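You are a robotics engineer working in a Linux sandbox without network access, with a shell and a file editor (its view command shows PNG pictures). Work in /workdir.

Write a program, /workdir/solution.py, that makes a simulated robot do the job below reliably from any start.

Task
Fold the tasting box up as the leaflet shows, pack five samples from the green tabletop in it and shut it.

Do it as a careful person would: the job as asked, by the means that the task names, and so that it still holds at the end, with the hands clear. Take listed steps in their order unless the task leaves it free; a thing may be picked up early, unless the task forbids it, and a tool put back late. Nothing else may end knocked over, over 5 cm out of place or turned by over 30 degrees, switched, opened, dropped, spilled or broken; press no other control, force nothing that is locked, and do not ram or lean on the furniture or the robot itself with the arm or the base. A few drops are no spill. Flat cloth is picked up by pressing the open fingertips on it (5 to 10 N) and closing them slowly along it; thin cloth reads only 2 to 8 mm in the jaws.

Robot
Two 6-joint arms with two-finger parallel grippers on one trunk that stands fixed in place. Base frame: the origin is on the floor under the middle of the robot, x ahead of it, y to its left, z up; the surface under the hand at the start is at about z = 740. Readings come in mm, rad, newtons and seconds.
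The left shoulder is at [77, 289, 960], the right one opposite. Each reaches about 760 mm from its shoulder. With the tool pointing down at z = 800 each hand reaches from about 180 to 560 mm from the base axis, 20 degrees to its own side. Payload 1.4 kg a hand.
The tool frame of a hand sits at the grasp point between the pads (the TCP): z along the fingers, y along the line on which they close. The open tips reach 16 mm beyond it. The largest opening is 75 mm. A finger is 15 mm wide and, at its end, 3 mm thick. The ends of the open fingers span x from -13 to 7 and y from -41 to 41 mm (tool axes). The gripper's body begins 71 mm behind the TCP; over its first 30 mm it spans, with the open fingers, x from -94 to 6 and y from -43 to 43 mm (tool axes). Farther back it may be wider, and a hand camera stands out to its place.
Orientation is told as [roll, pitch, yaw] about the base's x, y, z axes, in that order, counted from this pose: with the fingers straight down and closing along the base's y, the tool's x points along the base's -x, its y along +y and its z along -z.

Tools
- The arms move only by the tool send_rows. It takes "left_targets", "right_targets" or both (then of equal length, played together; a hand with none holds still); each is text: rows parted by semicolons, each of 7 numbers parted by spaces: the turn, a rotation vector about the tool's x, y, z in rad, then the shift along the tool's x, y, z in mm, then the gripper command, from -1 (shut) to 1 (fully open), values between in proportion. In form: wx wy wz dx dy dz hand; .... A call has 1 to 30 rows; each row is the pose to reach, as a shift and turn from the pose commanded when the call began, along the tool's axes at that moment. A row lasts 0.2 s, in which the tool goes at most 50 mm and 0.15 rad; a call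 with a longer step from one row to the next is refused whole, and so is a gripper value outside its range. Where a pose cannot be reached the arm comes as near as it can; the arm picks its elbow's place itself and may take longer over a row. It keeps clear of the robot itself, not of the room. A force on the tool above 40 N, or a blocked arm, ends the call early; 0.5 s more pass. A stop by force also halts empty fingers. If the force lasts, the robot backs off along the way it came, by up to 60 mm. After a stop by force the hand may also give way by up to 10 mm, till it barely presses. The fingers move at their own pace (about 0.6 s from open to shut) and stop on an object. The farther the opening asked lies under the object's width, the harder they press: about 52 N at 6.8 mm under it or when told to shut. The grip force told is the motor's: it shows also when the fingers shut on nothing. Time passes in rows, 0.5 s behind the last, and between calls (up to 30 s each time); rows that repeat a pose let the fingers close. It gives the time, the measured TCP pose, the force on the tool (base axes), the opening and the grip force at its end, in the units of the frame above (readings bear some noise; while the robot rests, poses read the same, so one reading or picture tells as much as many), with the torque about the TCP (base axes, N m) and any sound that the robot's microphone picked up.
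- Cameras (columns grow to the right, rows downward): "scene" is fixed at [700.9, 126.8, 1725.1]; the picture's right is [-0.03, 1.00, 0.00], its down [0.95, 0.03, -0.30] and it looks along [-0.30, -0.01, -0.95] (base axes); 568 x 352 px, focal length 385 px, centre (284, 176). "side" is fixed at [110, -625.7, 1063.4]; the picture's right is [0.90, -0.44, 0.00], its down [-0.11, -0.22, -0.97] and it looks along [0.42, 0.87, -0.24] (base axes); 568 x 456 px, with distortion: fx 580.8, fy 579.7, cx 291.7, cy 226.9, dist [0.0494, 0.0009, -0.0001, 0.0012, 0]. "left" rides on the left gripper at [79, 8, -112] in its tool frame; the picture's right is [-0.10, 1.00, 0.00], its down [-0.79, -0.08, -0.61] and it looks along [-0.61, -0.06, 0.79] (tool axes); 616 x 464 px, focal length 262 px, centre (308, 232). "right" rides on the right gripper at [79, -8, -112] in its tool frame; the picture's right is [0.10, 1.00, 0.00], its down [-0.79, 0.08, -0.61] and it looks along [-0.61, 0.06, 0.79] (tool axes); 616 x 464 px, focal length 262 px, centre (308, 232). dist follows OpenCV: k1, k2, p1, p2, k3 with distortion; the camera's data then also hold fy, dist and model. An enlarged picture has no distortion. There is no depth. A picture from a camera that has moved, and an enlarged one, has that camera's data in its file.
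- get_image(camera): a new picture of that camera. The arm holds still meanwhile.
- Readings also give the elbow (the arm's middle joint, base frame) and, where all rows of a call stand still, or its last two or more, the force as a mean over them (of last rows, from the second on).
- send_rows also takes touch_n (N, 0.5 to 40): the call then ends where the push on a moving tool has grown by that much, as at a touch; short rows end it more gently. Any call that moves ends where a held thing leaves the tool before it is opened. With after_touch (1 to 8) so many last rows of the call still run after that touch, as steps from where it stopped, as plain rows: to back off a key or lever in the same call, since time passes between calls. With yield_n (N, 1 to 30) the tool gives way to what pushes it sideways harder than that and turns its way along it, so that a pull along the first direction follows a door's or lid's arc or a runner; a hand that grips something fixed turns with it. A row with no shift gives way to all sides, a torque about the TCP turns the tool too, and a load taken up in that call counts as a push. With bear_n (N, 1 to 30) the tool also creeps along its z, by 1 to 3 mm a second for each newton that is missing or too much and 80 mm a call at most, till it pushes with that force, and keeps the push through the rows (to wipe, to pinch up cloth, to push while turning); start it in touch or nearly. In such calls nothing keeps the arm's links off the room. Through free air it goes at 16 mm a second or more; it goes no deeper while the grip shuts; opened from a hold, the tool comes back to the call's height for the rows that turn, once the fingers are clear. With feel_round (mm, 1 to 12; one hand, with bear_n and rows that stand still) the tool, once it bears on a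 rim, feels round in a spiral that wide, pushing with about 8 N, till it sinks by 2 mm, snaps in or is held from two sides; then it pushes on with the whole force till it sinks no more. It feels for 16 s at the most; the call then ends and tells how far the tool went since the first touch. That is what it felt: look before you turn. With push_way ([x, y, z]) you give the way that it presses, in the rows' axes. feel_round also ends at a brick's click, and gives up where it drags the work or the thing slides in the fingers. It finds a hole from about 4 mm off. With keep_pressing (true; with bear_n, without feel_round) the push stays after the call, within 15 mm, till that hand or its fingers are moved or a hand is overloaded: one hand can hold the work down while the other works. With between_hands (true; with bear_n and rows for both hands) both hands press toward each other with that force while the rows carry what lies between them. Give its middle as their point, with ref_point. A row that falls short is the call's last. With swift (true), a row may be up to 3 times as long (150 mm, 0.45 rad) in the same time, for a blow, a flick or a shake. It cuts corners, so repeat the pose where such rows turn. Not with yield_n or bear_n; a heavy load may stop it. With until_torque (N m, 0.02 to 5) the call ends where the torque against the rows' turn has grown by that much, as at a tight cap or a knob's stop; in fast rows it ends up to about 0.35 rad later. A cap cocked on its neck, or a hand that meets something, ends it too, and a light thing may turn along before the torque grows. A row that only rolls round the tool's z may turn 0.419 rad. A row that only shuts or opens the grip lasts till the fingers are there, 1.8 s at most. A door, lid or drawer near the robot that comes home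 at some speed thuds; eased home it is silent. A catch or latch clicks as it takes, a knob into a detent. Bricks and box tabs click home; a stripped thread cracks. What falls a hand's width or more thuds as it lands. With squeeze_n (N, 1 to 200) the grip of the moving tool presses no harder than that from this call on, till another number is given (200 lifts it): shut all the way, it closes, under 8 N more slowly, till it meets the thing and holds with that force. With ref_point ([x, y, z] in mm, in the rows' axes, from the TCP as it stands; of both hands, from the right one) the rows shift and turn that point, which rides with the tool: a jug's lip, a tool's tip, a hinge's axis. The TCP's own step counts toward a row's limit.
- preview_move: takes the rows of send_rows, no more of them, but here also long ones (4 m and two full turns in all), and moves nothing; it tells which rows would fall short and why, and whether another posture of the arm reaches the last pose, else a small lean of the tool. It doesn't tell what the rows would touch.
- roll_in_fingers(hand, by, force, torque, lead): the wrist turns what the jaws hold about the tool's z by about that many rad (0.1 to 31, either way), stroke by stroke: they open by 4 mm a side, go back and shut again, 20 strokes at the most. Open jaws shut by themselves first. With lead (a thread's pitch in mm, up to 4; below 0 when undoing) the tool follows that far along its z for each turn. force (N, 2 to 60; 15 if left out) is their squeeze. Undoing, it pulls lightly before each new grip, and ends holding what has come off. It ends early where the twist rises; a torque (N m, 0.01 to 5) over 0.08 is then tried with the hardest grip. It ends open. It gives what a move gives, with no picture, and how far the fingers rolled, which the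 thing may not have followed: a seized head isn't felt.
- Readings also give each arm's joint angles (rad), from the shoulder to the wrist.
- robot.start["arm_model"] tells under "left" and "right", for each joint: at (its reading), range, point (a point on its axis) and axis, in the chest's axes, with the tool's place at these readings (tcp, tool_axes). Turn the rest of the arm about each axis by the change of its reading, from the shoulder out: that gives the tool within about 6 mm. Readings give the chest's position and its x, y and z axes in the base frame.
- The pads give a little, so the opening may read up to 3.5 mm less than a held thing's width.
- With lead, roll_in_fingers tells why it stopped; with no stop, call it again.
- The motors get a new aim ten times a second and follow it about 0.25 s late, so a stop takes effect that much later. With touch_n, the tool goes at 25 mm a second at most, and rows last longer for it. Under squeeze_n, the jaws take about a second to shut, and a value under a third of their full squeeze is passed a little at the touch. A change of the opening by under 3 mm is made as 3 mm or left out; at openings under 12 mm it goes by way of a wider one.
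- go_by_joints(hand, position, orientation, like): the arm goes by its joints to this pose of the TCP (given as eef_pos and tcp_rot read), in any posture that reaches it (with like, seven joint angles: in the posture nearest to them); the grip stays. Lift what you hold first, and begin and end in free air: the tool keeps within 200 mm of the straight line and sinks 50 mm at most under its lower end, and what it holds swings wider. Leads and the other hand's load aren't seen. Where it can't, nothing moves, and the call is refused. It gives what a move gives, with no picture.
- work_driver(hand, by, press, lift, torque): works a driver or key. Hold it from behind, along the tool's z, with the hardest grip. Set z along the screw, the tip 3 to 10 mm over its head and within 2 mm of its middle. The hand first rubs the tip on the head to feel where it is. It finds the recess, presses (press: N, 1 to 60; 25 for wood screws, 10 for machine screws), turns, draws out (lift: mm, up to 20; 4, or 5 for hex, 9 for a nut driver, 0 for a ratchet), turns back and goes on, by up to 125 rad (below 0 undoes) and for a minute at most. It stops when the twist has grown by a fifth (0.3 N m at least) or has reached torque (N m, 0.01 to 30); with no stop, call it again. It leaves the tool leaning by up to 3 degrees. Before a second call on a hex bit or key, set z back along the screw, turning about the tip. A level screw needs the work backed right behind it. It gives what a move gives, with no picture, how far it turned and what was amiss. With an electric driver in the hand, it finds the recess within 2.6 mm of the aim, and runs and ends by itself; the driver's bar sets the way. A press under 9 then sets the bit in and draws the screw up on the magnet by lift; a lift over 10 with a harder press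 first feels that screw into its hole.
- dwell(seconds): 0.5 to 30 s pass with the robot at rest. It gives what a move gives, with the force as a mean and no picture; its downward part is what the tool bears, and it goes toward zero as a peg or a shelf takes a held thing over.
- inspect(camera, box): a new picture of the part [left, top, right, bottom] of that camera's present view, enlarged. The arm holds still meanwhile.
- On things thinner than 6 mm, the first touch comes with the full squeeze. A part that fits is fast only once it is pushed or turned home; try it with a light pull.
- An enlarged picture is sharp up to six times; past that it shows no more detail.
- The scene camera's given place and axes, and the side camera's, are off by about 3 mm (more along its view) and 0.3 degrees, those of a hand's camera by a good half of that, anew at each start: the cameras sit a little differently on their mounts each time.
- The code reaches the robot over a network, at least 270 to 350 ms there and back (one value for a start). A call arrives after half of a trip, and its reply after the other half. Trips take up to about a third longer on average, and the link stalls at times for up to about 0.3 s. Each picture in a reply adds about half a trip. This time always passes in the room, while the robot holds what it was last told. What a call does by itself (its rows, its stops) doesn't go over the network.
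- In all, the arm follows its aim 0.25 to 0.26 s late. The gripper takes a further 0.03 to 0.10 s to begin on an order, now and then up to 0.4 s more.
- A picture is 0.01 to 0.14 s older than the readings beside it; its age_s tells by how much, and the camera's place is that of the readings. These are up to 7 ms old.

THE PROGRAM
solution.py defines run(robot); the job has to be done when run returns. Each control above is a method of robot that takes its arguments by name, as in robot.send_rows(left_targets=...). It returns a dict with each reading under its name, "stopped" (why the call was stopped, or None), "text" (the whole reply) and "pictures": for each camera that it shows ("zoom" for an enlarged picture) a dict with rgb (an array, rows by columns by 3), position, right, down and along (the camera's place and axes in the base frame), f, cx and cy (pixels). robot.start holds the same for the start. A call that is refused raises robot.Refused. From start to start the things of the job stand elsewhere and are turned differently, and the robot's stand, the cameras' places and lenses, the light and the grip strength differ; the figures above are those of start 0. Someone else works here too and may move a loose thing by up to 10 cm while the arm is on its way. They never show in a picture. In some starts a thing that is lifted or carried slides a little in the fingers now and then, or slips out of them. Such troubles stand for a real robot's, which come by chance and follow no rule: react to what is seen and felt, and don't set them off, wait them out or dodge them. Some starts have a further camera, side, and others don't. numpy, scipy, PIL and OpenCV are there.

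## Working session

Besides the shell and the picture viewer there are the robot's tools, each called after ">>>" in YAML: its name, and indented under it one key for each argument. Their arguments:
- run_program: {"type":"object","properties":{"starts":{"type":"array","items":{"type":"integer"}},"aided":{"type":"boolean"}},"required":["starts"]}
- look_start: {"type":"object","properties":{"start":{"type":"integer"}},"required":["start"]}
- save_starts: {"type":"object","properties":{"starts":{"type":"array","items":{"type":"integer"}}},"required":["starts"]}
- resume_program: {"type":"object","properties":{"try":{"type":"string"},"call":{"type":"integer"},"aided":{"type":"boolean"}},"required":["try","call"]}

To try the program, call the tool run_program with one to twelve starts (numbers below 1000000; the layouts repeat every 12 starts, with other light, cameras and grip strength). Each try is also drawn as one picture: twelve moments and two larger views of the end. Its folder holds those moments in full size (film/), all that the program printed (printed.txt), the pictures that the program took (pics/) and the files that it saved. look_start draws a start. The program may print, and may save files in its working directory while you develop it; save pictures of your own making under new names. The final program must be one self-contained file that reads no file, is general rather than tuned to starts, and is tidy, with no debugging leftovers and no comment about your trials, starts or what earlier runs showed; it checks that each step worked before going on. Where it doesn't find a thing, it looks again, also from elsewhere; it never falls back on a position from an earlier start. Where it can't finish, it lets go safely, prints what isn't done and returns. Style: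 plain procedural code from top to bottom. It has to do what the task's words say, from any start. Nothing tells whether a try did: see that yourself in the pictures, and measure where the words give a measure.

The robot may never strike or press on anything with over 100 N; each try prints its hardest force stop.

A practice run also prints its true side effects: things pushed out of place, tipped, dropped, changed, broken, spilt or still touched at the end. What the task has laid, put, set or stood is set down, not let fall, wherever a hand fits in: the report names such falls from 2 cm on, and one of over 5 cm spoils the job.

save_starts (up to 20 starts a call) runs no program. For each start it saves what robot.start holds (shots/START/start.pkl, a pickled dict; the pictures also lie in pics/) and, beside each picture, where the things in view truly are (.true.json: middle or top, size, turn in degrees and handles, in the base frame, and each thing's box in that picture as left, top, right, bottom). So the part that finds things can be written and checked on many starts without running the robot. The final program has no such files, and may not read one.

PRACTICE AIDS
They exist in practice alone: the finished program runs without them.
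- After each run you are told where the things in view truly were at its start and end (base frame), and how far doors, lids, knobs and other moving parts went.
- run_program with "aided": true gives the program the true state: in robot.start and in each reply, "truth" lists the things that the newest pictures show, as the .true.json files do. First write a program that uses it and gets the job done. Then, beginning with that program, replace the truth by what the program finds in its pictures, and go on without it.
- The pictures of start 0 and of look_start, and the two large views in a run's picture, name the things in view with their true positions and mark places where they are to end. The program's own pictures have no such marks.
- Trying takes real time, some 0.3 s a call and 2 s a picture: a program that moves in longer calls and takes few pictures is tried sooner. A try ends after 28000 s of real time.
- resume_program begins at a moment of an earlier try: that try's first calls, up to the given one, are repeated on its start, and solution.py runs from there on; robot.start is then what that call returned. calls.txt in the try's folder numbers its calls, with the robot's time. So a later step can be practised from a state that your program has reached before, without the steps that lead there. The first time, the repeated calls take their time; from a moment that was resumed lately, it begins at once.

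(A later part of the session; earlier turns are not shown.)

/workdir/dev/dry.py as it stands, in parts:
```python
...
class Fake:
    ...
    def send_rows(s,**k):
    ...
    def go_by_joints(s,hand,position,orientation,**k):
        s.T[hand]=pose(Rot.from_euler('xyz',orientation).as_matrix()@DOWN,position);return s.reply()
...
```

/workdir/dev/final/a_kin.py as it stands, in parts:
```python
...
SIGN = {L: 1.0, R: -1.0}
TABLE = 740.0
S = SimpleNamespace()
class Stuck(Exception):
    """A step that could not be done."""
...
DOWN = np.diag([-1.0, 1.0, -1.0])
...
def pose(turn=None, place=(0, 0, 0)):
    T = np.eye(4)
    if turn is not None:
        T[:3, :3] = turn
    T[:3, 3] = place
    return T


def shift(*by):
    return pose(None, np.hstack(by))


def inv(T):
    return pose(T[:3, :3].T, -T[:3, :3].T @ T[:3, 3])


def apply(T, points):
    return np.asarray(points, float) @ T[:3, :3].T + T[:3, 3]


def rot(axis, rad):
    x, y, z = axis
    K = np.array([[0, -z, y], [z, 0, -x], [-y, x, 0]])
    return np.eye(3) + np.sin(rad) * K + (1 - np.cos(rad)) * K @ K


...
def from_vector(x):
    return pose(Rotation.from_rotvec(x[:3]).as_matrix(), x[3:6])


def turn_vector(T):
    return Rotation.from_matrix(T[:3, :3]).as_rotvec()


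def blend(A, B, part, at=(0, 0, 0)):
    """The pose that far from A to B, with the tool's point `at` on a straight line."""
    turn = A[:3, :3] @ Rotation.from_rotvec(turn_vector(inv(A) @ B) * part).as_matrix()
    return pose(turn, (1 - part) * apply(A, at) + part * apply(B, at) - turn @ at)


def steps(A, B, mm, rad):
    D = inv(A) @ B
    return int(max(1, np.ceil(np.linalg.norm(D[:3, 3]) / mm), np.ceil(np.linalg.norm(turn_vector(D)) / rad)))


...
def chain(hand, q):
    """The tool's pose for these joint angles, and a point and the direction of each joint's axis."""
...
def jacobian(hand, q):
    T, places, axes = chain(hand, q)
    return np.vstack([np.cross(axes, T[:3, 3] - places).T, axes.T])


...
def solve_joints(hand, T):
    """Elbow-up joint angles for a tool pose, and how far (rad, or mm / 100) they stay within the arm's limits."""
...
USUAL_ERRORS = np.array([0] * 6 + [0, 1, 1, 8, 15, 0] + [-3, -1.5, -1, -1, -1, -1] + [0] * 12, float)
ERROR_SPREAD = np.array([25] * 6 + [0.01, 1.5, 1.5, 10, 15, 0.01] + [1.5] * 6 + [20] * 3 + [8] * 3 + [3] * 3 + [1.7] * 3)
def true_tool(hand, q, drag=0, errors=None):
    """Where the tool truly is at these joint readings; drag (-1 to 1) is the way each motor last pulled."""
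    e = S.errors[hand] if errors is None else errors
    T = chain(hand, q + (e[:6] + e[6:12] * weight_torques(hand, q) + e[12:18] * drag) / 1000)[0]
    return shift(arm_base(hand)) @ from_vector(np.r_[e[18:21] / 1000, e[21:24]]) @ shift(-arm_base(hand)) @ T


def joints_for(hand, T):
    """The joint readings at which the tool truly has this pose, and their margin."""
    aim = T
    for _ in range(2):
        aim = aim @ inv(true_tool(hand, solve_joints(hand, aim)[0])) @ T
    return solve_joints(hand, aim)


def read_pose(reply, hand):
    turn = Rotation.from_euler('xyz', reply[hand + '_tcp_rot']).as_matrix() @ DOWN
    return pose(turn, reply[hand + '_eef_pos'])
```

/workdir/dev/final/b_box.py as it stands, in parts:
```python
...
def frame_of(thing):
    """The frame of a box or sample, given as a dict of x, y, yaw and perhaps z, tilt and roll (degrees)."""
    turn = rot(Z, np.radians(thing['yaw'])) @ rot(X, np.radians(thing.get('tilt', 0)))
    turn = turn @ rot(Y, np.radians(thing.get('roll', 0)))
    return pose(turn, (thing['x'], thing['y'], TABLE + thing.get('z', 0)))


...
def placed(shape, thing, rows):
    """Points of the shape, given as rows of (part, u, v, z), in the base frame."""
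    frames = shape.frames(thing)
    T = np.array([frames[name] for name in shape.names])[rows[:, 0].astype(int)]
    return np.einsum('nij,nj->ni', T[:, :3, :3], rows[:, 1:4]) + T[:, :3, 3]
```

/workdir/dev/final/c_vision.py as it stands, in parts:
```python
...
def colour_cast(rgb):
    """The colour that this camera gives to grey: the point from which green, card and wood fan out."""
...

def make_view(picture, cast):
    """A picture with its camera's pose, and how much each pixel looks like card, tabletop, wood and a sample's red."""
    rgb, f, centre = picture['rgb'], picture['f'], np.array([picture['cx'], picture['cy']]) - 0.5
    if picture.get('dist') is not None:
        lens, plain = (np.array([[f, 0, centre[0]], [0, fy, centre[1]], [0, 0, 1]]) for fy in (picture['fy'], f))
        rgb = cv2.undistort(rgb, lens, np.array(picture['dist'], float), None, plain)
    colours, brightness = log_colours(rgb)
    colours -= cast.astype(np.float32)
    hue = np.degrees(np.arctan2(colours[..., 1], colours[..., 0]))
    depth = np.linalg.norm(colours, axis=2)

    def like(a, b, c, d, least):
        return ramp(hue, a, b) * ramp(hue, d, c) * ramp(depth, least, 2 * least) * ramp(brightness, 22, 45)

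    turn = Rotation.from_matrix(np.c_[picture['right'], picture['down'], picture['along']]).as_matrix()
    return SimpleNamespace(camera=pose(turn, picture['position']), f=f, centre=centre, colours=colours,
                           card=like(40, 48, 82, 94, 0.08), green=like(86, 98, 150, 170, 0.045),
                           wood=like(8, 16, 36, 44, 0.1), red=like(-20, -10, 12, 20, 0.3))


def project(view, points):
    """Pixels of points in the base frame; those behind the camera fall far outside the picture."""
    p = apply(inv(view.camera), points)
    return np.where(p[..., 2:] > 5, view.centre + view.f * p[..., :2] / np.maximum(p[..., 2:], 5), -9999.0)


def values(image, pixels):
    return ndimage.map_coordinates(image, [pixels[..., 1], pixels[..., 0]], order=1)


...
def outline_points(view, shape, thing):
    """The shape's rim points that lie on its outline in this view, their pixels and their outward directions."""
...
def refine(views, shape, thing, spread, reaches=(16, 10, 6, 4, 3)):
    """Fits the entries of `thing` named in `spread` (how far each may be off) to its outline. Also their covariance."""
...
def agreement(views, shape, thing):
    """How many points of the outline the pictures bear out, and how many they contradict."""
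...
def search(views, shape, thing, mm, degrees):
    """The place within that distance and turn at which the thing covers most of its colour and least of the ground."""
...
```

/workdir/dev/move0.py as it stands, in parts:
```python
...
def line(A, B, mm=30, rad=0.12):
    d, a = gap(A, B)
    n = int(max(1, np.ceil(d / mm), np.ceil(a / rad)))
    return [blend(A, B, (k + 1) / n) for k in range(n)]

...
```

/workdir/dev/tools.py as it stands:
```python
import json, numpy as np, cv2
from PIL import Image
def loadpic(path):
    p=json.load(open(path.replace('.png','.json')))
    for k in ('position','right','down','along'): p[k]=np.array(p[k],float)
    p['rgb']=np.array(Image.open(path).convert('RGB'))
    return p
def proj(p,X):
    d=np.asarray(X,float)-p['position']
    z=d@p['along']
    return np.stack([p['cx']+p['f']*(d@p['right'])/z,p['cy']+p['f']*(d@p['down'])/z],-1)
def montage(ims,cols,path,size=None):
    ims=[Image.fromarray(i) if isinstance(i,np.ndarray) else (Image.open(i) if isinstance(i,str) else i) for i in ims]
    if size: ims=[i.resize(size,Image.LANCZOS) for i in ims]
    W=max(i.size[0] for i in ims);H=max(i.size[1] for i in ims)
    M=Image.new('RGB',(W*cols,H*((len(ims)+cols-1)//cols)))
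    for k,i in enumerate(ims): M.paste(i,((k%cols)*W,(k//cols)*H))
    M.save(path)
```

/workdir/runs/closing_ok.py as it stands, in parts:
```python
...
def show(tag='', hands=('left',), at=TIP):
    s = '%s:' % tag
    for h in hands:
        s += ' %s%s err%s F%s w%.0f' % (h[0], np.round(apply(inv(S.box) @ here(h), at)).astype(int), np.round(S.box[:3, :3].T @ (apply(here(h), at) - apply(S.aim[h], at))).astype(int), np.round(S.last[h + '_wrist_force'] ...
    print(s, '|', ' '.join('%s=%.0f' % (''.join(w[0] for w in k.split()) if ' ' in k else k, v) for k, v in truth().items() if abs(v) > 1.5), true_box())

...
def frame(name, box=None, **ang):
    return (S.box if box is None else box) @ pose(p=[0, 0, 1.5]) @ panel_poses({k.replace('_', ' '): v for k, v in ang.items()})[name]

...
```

```bash
cd /workdir; cat /tmp/v1.py; cat /tmp/an2.py | head -80; cat b.sh; cat mm.sh; ls start0/pics; python3 -c "
import pickle
s=pickle.load(open('shots/0/start.pkl','rb'));print(s.keys());print({k:{a:b for a,b in v.items() if a!='rgb'} for k,v in s['pictures'].items()})"
```

```text
exec(open('/workdir/dev/fin.py').read())
ims=[]
for n in range(32):
    s,tb,_=shot(n); out=[]
    V={}
    for c in ('scene','left','right'):
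        p=s['pictures'][c]; cast=colour_cast(p['rgb']); V[c]=make_view(p,cast); out.append('%s%s%s'%(c[0],cast,'D' if 'dist' in p else ''))
        if np.abs(cast).max()>.06 or n in(6,17): ims+=[cv2.resize(p['rgb'],(308,232)),cv2.resize(classes(V[c]),(308,232))]
    t=time.time(); b=search([V['scene']],BOX,dict(x=430,y=90,yaw=0),240,60); t1=time.time()-t
    b2,C=refine([V['scene']],BOX,b,dict(x=20,y=20,yaw=6),(8,5,3,3))
    print(n,*out,np.array([b[k]-tb[k] for k in PLACE]),np.array([b2[k]-tb[k] for k in PLACE]),agreement([V['scene']],BOX,b2),'%.1f %.1f'%(t1,time.time()-t-t1))
montage(ims[:36],6,'/tmp/m.png')
import sys,pickle;sys.path.insert(0,'/workdir/dev')
for f in ('kin','tools','boxmodel','fit0'): exec(open(f'/workdir/dev/{f}.py').read())
np.set_printoptions(precision=2,suppress=True,linewidth=200)
out=pickle.load(open('/tmp/cal5.pkl','rb'))
MASS=[0,1.47,0.98,0.47,0.4,0.7]
def grav(h,q):
    T,P,A,L=fk(h,q,True)
    coms=[P[0],(P[1]+P[2])/2,(P[2]+P[3])/2,(P[3]+P[4])/2,P[4]+10*T[:3,2],P[4]+80*T[:3,2]]
    return np.array([sum(np.cross(coms[k]-P[j],[0,0,-9.81*MASS[k]/1000])@A[j] for k in range(j,6)) for j in range(6)])
for h in SIGN:
    D=[d for d in out if d['h']==h and d['n']>100]
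    qs=[ik(h,d['Tr'])[0] for d in D];es=[ik(h,d['cmd'])[0]-q for d,q in zip(D,qs)];gs=[grav(h,q) for q in qs]
    Cn=inv(D[0]['Tr'])@D[0]['C'];print(np.round(Cn,4).tolist())
    for name,use in (('off',0),('off+cam',1),('+grav',2),('+fric',3),('+base',4),('+gain',5)):
        def res(x,pr=True):
            r=[]
            for d,q,e,g in zip(D,qs,es,gs):
                qq=q+x[:6]/1000+(use>=2)*x[12:18]*g/1000+(use>=3)*x[18:24]*np.tanh(e/0.005)/1000+(use>=5)*x[30:36]*(q-np.mean(qs,0))/1000
                T=fk(h,qq)
                if use>=4: T=pose(p=[400,100,740])@delta(np.r_[x[24:27]/1000,x[27:30]])@pose(p=[-400,-100,-740])@T
                if use>=1: T=T@delta(np.r_[x[6:9]/1000,x[9:12]])
                E=inv(T)@d['Tt']
                r.append(np.r_[Rot.from_matrix(E[:3,:3]).as_rotvec()*200,T[:3,:3]@E[:3,3]])
            r=np.array(r)
            return np.r_[r.ravel(),x/100] if pr else r
        s=least_squares(res,np.zeros(36))
        print(h,name,res(s.x,False).std(0));print('     ',s.x[:[6,12,18,24,30,36][use]])
#!/bin/bash
cd /workdir; for f in "$@"; do cat dev/$f.py; echo; echo; done > solution.py; python3 -m py_compile solution.py
#!/bin/bash
# montage of a run's pictures: mm.sh RUN [cols] [w] [h] [first] [last]
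python3 - "$@" <<'P'
import sys,glob; sys.path.insert(0,'/workdir/dev')
from tools import *
a=sys.argv[1:]+[None]*6
f=sorted(glob.glob('/workdir/runs/%s*/pics/*.png'%a[0]))[int(a[4] or 0):int(a[5]) if a[5] else None]
print([x.split('/')[-1] for x in f]); montage(f,int(a[1] or 2),'/tmp/m.png',(int(a[2] or 616),int(a[3] or 464)))
P
000_left.json
000_left.png
000_right.json
000_right.png
000_scene.json
000_scene.png
000_side.json
000_side.png
dict_keys(['stopped', 'text', 't', 'left_eef_pos', 'left_tcp_rot', 'left_wrist_force', 'left_wrist_torque', 'left_gripper_width', 'left_grasp_force', 'left_joint angles', 'left_elbow', 'right_eef_pos', 'right_tcp_rot', 'right_wrist_force', 'right_wrist_torque', 'right_gripper_width', 'right_grasp_force', 'right_joint angles', 'right_elbow', 'chest position', 'chest axes', 'pictures', 'arm_model'])
{'scene': {'position': array([ 700.9,  126.8, 1725.1]), 'right': array([-0.0273,  0.9996,  0.    ]), 'down': array([ 0.9532,  0.026 , -0.3013]), 'along': array([-0.3012, -0.0082, -0.9535]), 'f': 385.1, 'cx': 284.0, 'cy': 176.0, 'age_s': 0.073}, 'right': {'position': array([ 225.1, -146.9, 1090.8]), 'right': array([-0.1046,  0.9945,  0.012 ]), 'down': array([0.7884, 0.0755, 0.6105]), 'along': array([ 0.6062,  0.0733, -0.792 ]), 'f': 261.9, 'cx': 308.0, 'cy': 232.0, 'age_s': 0.017}, 'left': {'position': array([ 236.3,  112.5, 1064.2]), 'right': array([ 0.1079,  0.994 , -0.0132]), 'down': array([ 0.7854, -0.0771,  0.6142]), 'along': array([ 0.6095, -0.0767, -0.789 ]), 'f': 261.9, 'cx': 308.0, 'cy': 232.0, 'age_s': 0.047}, 'side': {'position': array([ 110. , -625.7, 1063.4]), 'right': array([ 0.8996, -0.4366,  0.    ]), 'down': array([-0.1052, -0.2168, -0.9705]), 'along': array([ 0.4238,  0.8731, -0.241 ]), 'f': 580.8, 'cx': 291.7, 'cy': 226.9, 'fy':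 579.7, 'dist': array([ 0.0494,  0.0009, -0.0001,  0.0012,  0.    ]), 'model': 'radial', 'age_s': 0.075}}
```

View /workdir/start0/pics/000_scene.png

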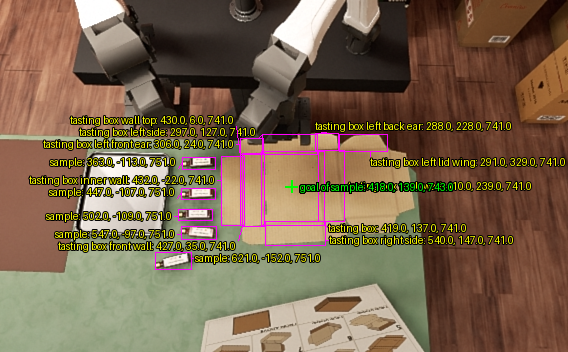

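View /workdir/start0/pics/000_left.png

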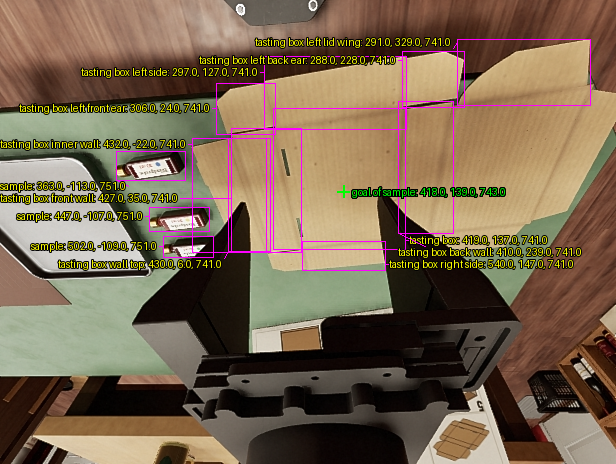

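```bash
cd /workdir
python3 - <<'P'
import re
p='/workdir/dev/final/a_kin.py'; s=open(p).read()
s=s.replace("e = S.errors[hand] if errors is None else errors","e = S.arm[hand].errors if errors is None else errors")
s+='''

# ---------------------------------------------------------------- the hands' shape, in the tool's frame

TIP = np.array([-3.0, 0, 16])


def fingertip(side, width):
    return TIP + (0, side * width / 2, 0)


def block(xs, ys, zs):
    return np.array([(x, y, z) for x in xs for y in ys for z in zs], float)


def hand_parts(width):
    """The corners of convex parts: two fingers, their carriages, the body, the motor and the camera."""
    finger = np.vstack([block((-13, 7), (0, 3), [16]), block((-94, 6), (0, 23), [-49])])
    carriage = block((-94, 6), (0, 25), (-49, -65))
    parts = [(part + (0, width / 2, 0)) * (1, side, 1) for part in (finger, carriage) for side in (1, -1)]
    return parts + [block((-94, 6), (-43, 43), (-62, -80)), block((-74, -14), (-30, 30), (-80, -150)),
                    block((64, 94), (-22, 22), (-96, -128))]


def camera_on(hand, errors=None):
    s, e = SIGN[hand], S.arm[hand].errors if errors is None else errors
    return MOUNT[hand] @ from_vector(np.r_[e[24:27] / 1000, e[27:30]])
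'''
open('/tmp/a_try.py','w').write(s)
P
python3 - <<'P'
import pickle,numpy as np,sys
sys.path.insert(0,'/workdir/dev')
from kin import *
np.set_printoptions(precision=4,suppress=True,linewidth=200)
for n in (0,1,2,7,13):
    s=pickle.load(open(f'/workdir/shots/{n}/start.pkl','rb'))
    for h in SIGN:
        p=s['pictures'][h]; C=pose(np.c_[p['right'],p['down'],p['along']],p['position']); M=inv(read_pose(s,h))@C
        print(n,h,M[:3].T.ravel(),p['f'],p['rgb'].shape)
    print(s['chest position'],s['pictures']['scene']['position'],s['pictures']['scene']['f'],s['pictures']['scene']['rgb'].shape)
P
```

```text
0 left [  -0.0979    0.9951   -0.0005   -0.7874   -0.0778   -0.6116   -0.6087   -0.0595    0.7911   79.4673    7.3213 -113.0727] 261.9 (464, 616, 3)
0 right [   0.0957    0.9955    0.0003   -0.7866    0.0758   -0.6128   -0.61      0.0584    0.7903   78.539    -8.3531 -112.095 ] 261.9 (464, 616, 3)
[-0.0, 0.0, 959.8] [ 700.9  126.8 1725.1] 385.1 (352, 568, 3)
1 left [  -0.0988    0.9951   -0.0006   -0.7861   -0.0784   -0.6131   -0.6101   -0.06      0.79     79.7207    7.5263 -112.8572] 261.9 (464, 616, 3)
1 right [   0.0973    0.9953    0.0005   -0.7865    0.0771   -0.6129   -0.6099    0.0592    0.7901   79.1617   -8.6094 -112.1744] 261.9 (464, 616, 3)
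[0.0, -0.1, 960.0] [ 727.1  140.8 1720.5] 391.7 (352, 568, 3)
2 left [  -0.0967    0.9953   -0.       -0.7878   -0.0766   -0.6111   -0.6082   -0.0591    0.7916   79.5723    7.0703 -112.7523] 261.9 (464, 616, 3)
2 right [   0.098     0.9952   -0.0002   -0.7875    0.0773   -0.6115   -0.6086    0.0602    0.7912   77.8949   -8.2884 -112.0715] 261.9 (464, 616, 3)
[0.0, -0.0, 959.8] [ -13.   -38.5 2047.9] 483.6 (352, 568, 3)
7 left [  -0.0977    0.9953   -0.0017   -0.7864   -0.0783   -0.6128   -0.61     -0.0585    0.7903   78.4506    7.9379 -112.7697] 261.9 (464, 616, 3)
7 right [   0.0975    0.9952   -0.0006   -0.7866    0.0766   -0.6127   -0.6097    0.0603    0.7903   79.5659   -6.7962 -111.6368] 261.9 (464, 616, 3)
[0.3, 0.1, 960.0] [ 615.9  169.6 2095. ] 483.6 (352, 568, 3)
13 left [  -0.0989    0.9951    0.0007   -0.786    -0.0777   -0.6133   -0.6102   -0.0613    0.7898   78.6548    6.987  -112.5363] 261.9 (464, 616, 3)
13 right [   0.0958    0.9954   -0.0003   -0.7867    0.0754   -0.6127   -0.6098    0.0589    0.7904   78.0037   -7.3805 -112.0236] 261.9 (464, 616, 3)
[0.1, -0.0, 960.1] [  67.5   50.9 1722.4] 396.8 (352, 568, 3)
```

```bash
cd /workdir; python3 - <<'P'
s=open('/tmp/a_try.py').read()
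s=s[:s.index("def camera_on")].rstrip()+"\n"
open('/workdir/dev/final/a_kin.py','w').write(s)
p='/workdir/dev/final/c_vision.py'; s=open(p).read()
s=s.replace('''def make_view(picture, cast):''','''def camera_pose(picture):
    turn = Rotation.from_matrix(np.c_[picture['right'], picture['down'], picture['along']]).as_matrix()
    return pose(turn, picture['position'])


def make_view(picture, cast):''')
s=s.replace('''    turn = Rotation.from_matrix(np.c_[picture['right'], picture['down'], picture['along']]).as_matrix()
    return SimpleNamespace(camera=pose(turn, picture['position']), f=f, centre=centre, colours=colours,
''','''    return SimpleNamespace(camera=camera_pose(picture), f=f, centre=centre, colours=colours, clear=np.ones_like(depth),
''')
s=s.replace('''def values(image, pixels):''','''def on_plane(view, pixels, z):
    """The points at this height over the table that these pixels show."""
    rays = np.c_[(pixels - view.centre) / view.f, np.ones(len(pixels))] @ view.camera[:3, :3].T
    return view.camera[:3, 3] + rays * (TABLE + z - view.camera[2, 3]) / np.minimum(rays[:, 2:], -1e-3)


def blank_out(view, parts, margin):
    """Takes the pixels that these convex parts cover out of the view."""
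    mask = np.zeros(view.card.shape, np.uint8)
    for part in parts:
        pixels = project(view, part)
        if pixels.min() > -9000:
            cv2.fillConvexPoly(mask, cv2.convexHull(np.clip(pixels, -9000, 9000).astype(np.int32)), 1)
    clear = ndimage.distance_transform_edt(mask == 0) > margin if mask.any() else 1
    for image in (view.card, view.green, view.wood, view.red, view.clear):
        image *= clear


def values(image, pixels):''')
open(p,'w').write(s)
P
cat > dev/final/d_motion.py <<'E'
# ---------------------------------------------------------------- moving
# Rows are queued for each arm and then played together. Each command lies beyond the pose that is wanted
# by what the joints' friction and the wanted push will take up in the soft joints.

STIFFNESS = np.array([80, 80, 80, 10, 10, 10.0])
USUAL_FRICTION = np.array([4, 22, 17, 9, 9, 9]) / 1000
BODY_X = 165


class Halted(Stuck):
    """A move that ended early or cannot be made."""


def begin(robot):
    S.robot, S.reply, S.arm, S.heard = robot, robot.start, {}, ''
    for hand in SIGN:
        command = read_pose(robot.start, hand)
        S.arm[hand] = SimpleNamespace(command=command, errors=USUAL_ERRORS, friction=USUAL_FRICTION, width=75.0,
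                                      mount=inv(command) @ camera_pose(robot.start['pictures'][hand]))
        forget_rows(hand)
        S.arm[hand].lost = False


def forget_rows(hand):
    arm = S.arm[hand]
    arm.command = read_pose(S.reply, hand)
    arm.aim, arm.push, arm.slip, arm.rows, arm.lost = here(hand), np.zeros(6), np.zeros(6), [], True


def joints_now(hand):
    """The joint readings, and the way each motor pulls (-1 to 1)."""
    q = solve_joints(hand, read_pose(S.reply, hand))[0]
    return q, np.tanh((solve_joints(hand, S.arm[hand].command)[0] - q) / 0.005)


def here(hand):
    return true_tool(hand, *joints_now(hand))


def opening(hand):
    return S.reply[hand + '_gripper_width']


def reachable(hand, T, margin=0.03):
    return joints_for(hand, T)[1] > margin and apply(T, np.vstack(hand_parts(75)))[:, 0].min() > BODY_X


def wrench(T, force, point):
    """A force at a point (both in the base frame) as force and torque at the TCP of pose T."""
    return np.r_[force, np.cross(point - T[:3, 3], force)]


def glide(hand, T=None, mm=30, rad=0.13, push=None, width=None, rows=1, at=TIP):
    """Queues a straight move of the tool's point `at`, in steps of mm and rad, building up a force there or a wrench."""
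    arm = S.arm[hand]
    T = arm.aim if T is None else T
    push = np.zeros(6) if push is None else wrench(T, push, apply(T, at)) if len(push) == 3 else push
    arm.width = arm.width if width is None else width
    count = max(rows, steps(arm.aim, T, mm, rad))
    before = joints_for(hand, arm.aim)[0]
    for part in np.arange(1, count + 1) / count:
        q, margin = joints_for(hand, blend(arm.aim, T, part, at))
        if margin < -0.02:
            raise Halted(f'the {hand} hand cannot reach there')
        arm.slip, before = np.clip(arm.slip + (q - before) / 0.004, -1, 1), q
        torques = jacobian(hand, q).T @ (arm.push + (push - arm.push) * part) / 1000
        last, command = last_row(hand), chain(hand, q + arm.friction * arm.slip + torques / STIFFNESS)[0]
        pieces = steps(last, command, 48, 0.145)
        arm.rows += [(blend(last, command, (k + 1) / pieces), arm.width) for k in range(pieces)]
    arm.aim, arm.push = T, push


def last_row(hand):
    arm = S.arm[hand]
    return arm.rows[-1][0] if arm.rows else arm.command


def wait(hand, count, width=None):
    arm = S.arm[hand]
    arm.width = arm.width if width is None else width
    arm.rows += [(last_row(hand), arm.width)] * count


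def together():
    """Makes the rows that are queued next begin at the same time for both hands."""
    count = max(len(arm.rows) for arm in S.arm.values())
    for hand, arm in S.arm.items():
        wait(hand, count - len(arm.rows))


def play(squeeze=None):
    """Sends all queued rows."""
    while any(arm.rows for arm in S.arm.values()):
        arms = {hand: arm for hand, arm in S.arm.items() if arm.rows}
        count, call = min(30, max(len(arm.rows) for arm in arms.values())), {}
        for hand, arm in arms.items():
            rows, arm.rows = (arm.rows + arm.rows[-1:] * count)[:count], arm.rows[count:]
            moves = [(inv(arm.command) @ T, np.clip(width / 37.5 - 1, -1, 1)) for T, width in rows]
            call[hand + '_targets'] = ';'.join(' '.join(f'{x:.5f}' for x in (*turn_vector(T), *T[:3, 3], grip))
                                               for T, grip in moves)
            arm.command = rows[-1][0]
        S.reply = S.robot.send_rows(**call, **({'squeeze_n': squeeze} if squeeze else {}))
        S.heard += str(S.reply.get('heard', ''))
        if S.reply['stopped'] or any('out of reach' in key for key in S.reply):
            for hand in arms:
                forget_rows(hand)
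            raise Halted(S.reply['stopped'] or 'a pose was out of reach')


def dwell(seconds):
    play()
    S.reply = S.robot.dwell(seconds=seconds)


def tip_height(T):
    return apply(T, TIP)[2] - TABLE


def rise(hand, height, mm=25):
    """Queues a move straight up, or as far up as the arm gets, till the fingertips are that high."""
    start = S.arm[hand].aim
    for up in np.arange(height - tip_height(start), 0, -10):
        if joints_for(hand, shift(0, 0, up) @ start)[1] > 0:
            return glide(hand, shift(0, 0, up) @ start, mm)


def regain(hand):
    """After a halt the commanded pose is unknown: commands the present one anew."""
    arm = S.arm[hand]
    play()
    command = chain(hand, joints_for(hand, arm.aim)[0])[0]
    S.reply = S.robot.go_by_joints(hand=hand, position=command[:3, 3].tolist(),
                                   orientation=Rotation.from_matrix(command[:3, :3] @ DOWN).as_euler('xyz').tolist())
    arm.command, arm.slip, arm.lost = command, np.zeros(6), False


def swing(hand, T, width=None):
    """Queues a move by the joints, along which the fingertips sink no lower than on a straight line."""
    start = S.arm[hand].aim
    a, b = joints_for(hand, start)[0], joints_for(hand, T)[0]
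    count = max(steps(start, T, 42, 0.135), int(np.abs(b - a).max() / 0.135) + 1)
    for part in np.arange(1, count + 1) / count:
        P = true_tool(hand, a + (b - a) * part)
        lifted = shift(0, 0, max(0, tip_height(start) * (1 - part) + tip_height(T) * part - tip_height(P))) @ P
        glide(hand, lifted if joints_for(hand, lifted)[1] > 0 else P, 50, 0.15, width=width)
    S.arm[hand].aim = T


def travel(hand, T, height=90, width=None):
    """Queues a move to T through free air, with the fingertips at least that high on the way."""
    rise(hand, height)
    if S.arm[hand].lost:
        regain(hand)
    over = next((P for P in (shift(0, 0, up) @ T for up in np.arange(height - tip_height(T), 0, -10))
                 if joints_for(hand, P)[1] > 0.02), T)
    swing(hand, over, width)
    if over is not T:
        glide(hand, T)


def leaning(yaw, lean):
    """A tool that points down, turned by yaw, with its top leaning by (x, y) degrees."""
    return Rotation.from_rotvec([-lean[1], lean[0], 0], degrees=True).as_matrix() @ rot(Z, np.radians(yaw)) @ DOWN


def tool(point, yaw=0, lean=(0, 0), at=TIP, frame=None):
    """The pose with the tool's point `at` on a point of the box's frame."""
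    return (frame_of(S.box) if frame is None else frame) @ pose(leaning(yaw, lean), point) @ shift(-np.asarray(at))


def way(*vector):
    """A vector along the box's axes, in the base frame."""
    return frame_of(S.box)[:3, :3] @ vector


def park(hand, height=190, out=0):
    s = SIGN[hand]
    travel(hand, tool((280, (480 + out) * s, 195), 40 * s, frame=shift(0, 0, TABLE)), height, 75)
E
cat > dev/final/e_look.py <<'E'
# ---------------------------------------------------------------- looking

def limb(a, b, radius):
    ball = np.vstack([np.eye(3), -np.eye(3), block(*[(-0.58, 0.58)] * 3)]) * radius
    return np.vstack([a + ball, b + ball])


def robot_parts(hand, own_camera=False):
    """The convex parts of this hand and arm where they are now."""
    parts = [apply(here(hand), part) for part in hand_parts(opening(hand))]
    if own_camera:
        return parts[:-1]
    joints = chain(hand, joints_now(hand)[0])[1]
    return parts + [limb(a, b, 48) for a, b in zip(joints[1:4], joints[2:5])]


def take(camera, around=None):
    """A view from that camera without the robot in it, enlarged around these points if any are given."""
    play()
    whole = S.robot.start['pictures'][camera] if camera not in S.lens else None
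    if around is None:
        reply = S.robot.get_image(camera=camera)
        picture = reply['pictures'][camera]
    else:
        size, pixels = np.array(S.lens[camera].size), project(S.lens[camera], around)
        half = size / 2 * np.clip((np.ptp(pixels, axis=0) / size).max(), 1 / 5, 1)
        middle = np.clip((pixels.min(0) + pixels.max(0)) / 2, half, size - half)
        reply = S.robot.inspect(camera=camera, box=[int(x) for x in (*(middle - half), *(middle + half))])
        picture = reply['pictures']['zoom']
    view = make_view(picture, S.lens[camera].cast)
    if camera in SIGN:
        view.camera = hand_camera(camera, *joints_now(camera))
    blank_out(view, [part for hand in SIGN for part in robot_parts(hand, hand == camera)], 7)
    return view


def note_lenses(pictures):
    S.lens = {}
    for camera in ('scene', L, R):
        picture = pictures[camera]
        S.lens[camera] = SimpleNamespace(cast=colour_cast(picture['rgb']), camera=camera_pose(picture), f=picture['f'],
                                         centre=np.array([picture['cx'], picture['cy']]), size=picture['rgb'].shape[1::-1])


def hand_camera(hand, q, drag=0, errors=None):
    e = S.arm[hand].errors if errors is None else errors
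    return true_tool(hand, q, drag, e) @ S.arm[hand].mount @ from_vector(np.r_[e[24:27] / 1000, e[27:30]])


def surroundings(shape, thing, margin):
    points = placed(shape, thing, shape.rim[::4])
    return np.vstack([points + offset for offset in margin * np.array([X, Y, -X, -Y])])


def borne_out(views, shape, thing, least):
    good, bad = agreement(views, shape, thing)
    return good >= least and bad < 0.25 * good


def find_blank():
    """The flat blank's place, as the scene camera shows it."""
    for out in (0, 70, -40):
        for hand in SIGN:
            park(hand, out=out)
        S.overview = take('scene')
        for degrees in (45, 180):
            box = search([S.overview], BOX, dict(x=430, y=90, yaw=0), 260, degrees)
            box = refine([S.overview], BOX, box, dict(x=20, y=20, yaw=6), (8, 5, 3, 3))[0]
            if borne_out([S.overview], BOX, box, 120):
                return refine([take('scene', surroundings(BOX, box, 25))], BOX, box, dict(x=8, y=8, yaw=2), (8, 4, 3))[0]
    raise Stuck('the blank was not found')


def sighting_poses(hand, count):
    """Poses of unlike postures from which this hand's camera sees much of the flat blank's outline."""
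    random, lens = np.random.default_rng(0), S.lens[hand]
    outline = placed(BOX, S.box, outline_points(S.overview, BOX, S.box)[0])
    corners, poses, joints = np.vstack(hand_parts(75)), [], []
    while len(poses) < 12 * count:
        x, y, z, yaw, lean_x, lean_y = random.uniform((220, -100, 75, -130, -45, -45), (560, 380, 200, 130, 45, 45))
        T = tool((x, y, z), yaw, (lean_x, lean_y), frame=shift(0, 0, TABLE))
        hull = apply(T, corners)
        if hull[:, 0].max() > S.free_x - 15 or hull[:, 2].min() < TABLE + 55 or hull[:, 0].min() < BODY_X + 25:
            continue
        q, margin = solve_joints(hand, T)
        pixels = project(SimpleNamespace(camera=T @ S.arm[hand].mount, f=lens.f, centre=lens.centre), outline)
        seen = ((pixels > 20) & (pixels < np.array(lens.size) * (0.97, 0.52))).all(1)
        if margin > 0.12 and seen.mean() > 0.35 and np.hypot(x - 280, y + 480 * SIGN[hand]) > 330:
            poses.append(T)
            joints.append(q)
    apart = np.linalg.norm((np.array(joints)[:, None] - joints) * (2, 1.5, 1.5, 1, 1.5, 0.7), axis=2)
    chosen = [int(np.argmin(apart.sum(1)))]
    while len(chosen) < count:
        chosen.append(int(apart[chosen].min(0).argmax()))
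    for k in range(1, count):
        chosen[k:] = sorted(chosen[k:], key=lambda i: apart[chosen[k - 1], i])
    return [poses[i] for i in chosen]


def fit_errors(hand, sightings):
    """The arm's errors that best explain where its camera was found to be; also each sighting's misfit."""
    def misfits(scaled):
        errors, rows = USUAL_ERRORS + scaled * ERROR_SPREAD, []
        for q, drag, camera, weight in sightings:
            T = inv(frame_of(S.box)) @ hand_camera(hand, q, drag, errors) @ inv(camera) @ frame_of(S.box)
            rows.append(weight @ np.r_[T[:3, 3], np.degrees(turn_vector(T))])
        return np.array(rows)

    fit = least_squares(lambda x: np.r_[np.arcsinh(misfits(x).ravel() / 2) * 2, x],
                        (S.arm[hand].errors - USUAL_ERRORS) / ERROR_SPREAD, max_nfev=6)
    return USUAL_ERRORS + fit.x * ERROR_SPREAD, np.linalg.norm(misfits(fit.x), axis=1)


def calibrate(hand):
    """Learns the arm's errors and friction from looks at the flat blank. Tells whether they fit together."""
    arm, sightings, lags = S.arm[hand], [], []
    for T in sighting_poses(hand, 14):
        travel(hand, T, 75)
        wait(hand, 3)
        view = take(hand)
        q, drag = joints_now(hand)
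        lags.append(np.where(np.abs(arm.slip) > 0.95, (solve_joints(hand, arm.command)[0] - q) * arm.slip, np.nan))
        box = search([view], BOX, S.box, 40, 9) if len(sightings) < 4 else S.box
        box, spread = refine([view], BOX, box, dict(x=25, y=25, z=20, tilt=4, roll=4, yaw=5), (24, 16, 10, 6, 4, 3))
        if borne_out([view], BOX, box, 60):
            axes = np.eye(6)
            axes[:3, :3] = frame_of(S.box)[:3, :3].T
            spread = axes @ spread @ axes.T + np.diag([0.4, 0.4, 0.4, 0.1, 0.1, 0.1]) ** 2
            sightings.append((q, drag, frame_of(S.box) @ inv(frame_of(box)) @ view.camera,
                              np.linalg.cholesky(np.linalg.inv(spread)).T))
            arm.errors, misfit = fit_errors(hand, sightings)
            arm.aim = true_tool(hand, joints_for_reading := q)
    park(hand, 120)
    arm.friction = np.nanmedian(lags + [USUAL_FRICTION], axis=0)
    return len(sightings) >= 8 and np.median(misfit) < 4
E
```

```text
(no output)
```

```bash
cd /workdir; df -h . | tail -1; du -sh runs; python3 - <<'P'
p='/workdir/dev/final/e_look.py'; s=open(p).read()
s=s.replace("""    whole = S.robot.start['pictures'][camera] if camera not in S.lens else None
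""","")
s=s.replace("""        reply = S.robot.get_image(camera=camera)
        picture = reply['pictures'][camera]""","""        S.reply = S.robot.get_image(camera=camera)
        picture = S.reply['pictures'][camera]""")
s=s.replace("""        reply = S.robot.inspect(camera=camera, box=[int(x) for x in (*(middle - half), *(middle + half))])
        picture = reply['pictures']['zoom']""","""        S.reply = S.robot.inspect(camera=camera, box=[int(x) for x in (*(middle - half), *(middle + half))])
        picture = S.reply['pictures']['zoom']""")
s=s.replace("joints_for_reading := q","q")
s=s.replace("hull[:, 0].max() > S.free_x - 15","hull[:, 0].max() > S.box['x'] + 150")
open(p,'w').write(s)
P
grep -n "get_image\|inspect" runs/005_start0/calls.txt | head -3; ls runs/005_start0 runs/005_start0/pics | head -20; python3 - <<'P'
import pickle
L=pickle.load(open('/workdir/runs/005_start0/log.pkl','rb'))
e=[x for x in L if x['kind']=='pic'][0]; print(e.keys(), list(e['r'].keys()))
P
cat runs/005_start0/pics/$(ls runs/005_start0/pics | head -1); cat runs/005_start0/calls.txt | head -5 | cut -c1-200; grep -n "def snap" -A6 runs/005_start0/solution.py
```

```text
/dev/vda        252G  1.9G   80G   3% /
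357M	runs
4:4 6.2 s get_image
7:7 12.7 s get_image
10:10 17.4 s get_image
runs/005_start0:
calls.txt
film
film.png
log.pkl
pics
printed.txt
solution.py

runs/005_start0/pics:
000_left.json
000_left.png
000_right.json
000_right.png
000_scene.json
000_scene.png
000_side.json
000_side.png
005_left.json
005_left.png
dict_keys(['kind', 'n', 'cmd', 'r', 'hand', 'pic']) ['stopped', 'text', 't', 'left_eef_pos', 'left_tcp_rot', 'left_wrist_force', 'left_mean force', 'left_wrist_torque', 'left_gripper_width', 'left_grasp_force', 'left_joint angles', 'left_elbow', 'right_eef_pos', 'right_tcp_rot', 'right_wrist_force', 'right_mean force', 'right_wrist_torque', 'right_gripper_width', 'right_grasp_force', 'right_joint angles', 'right_elbow', 'chest position', 'chest axes']
{"position": [236.3, 112.5, 1064.2], "right": [0.1079, 0.994, -0.0132], "down": [0.7854, -0.0771, 0.6142], "along": [0.6095, -0.0767, -0.789], "f": 261.9, "cx": 308.0, "cy": 232.0, "age_s": 0.047}1 2.5 s send_rows
2 4.6 s send_rows
3 5.9 s dwell
4 6.2 s get_image
5 11.0 s send_rows
```

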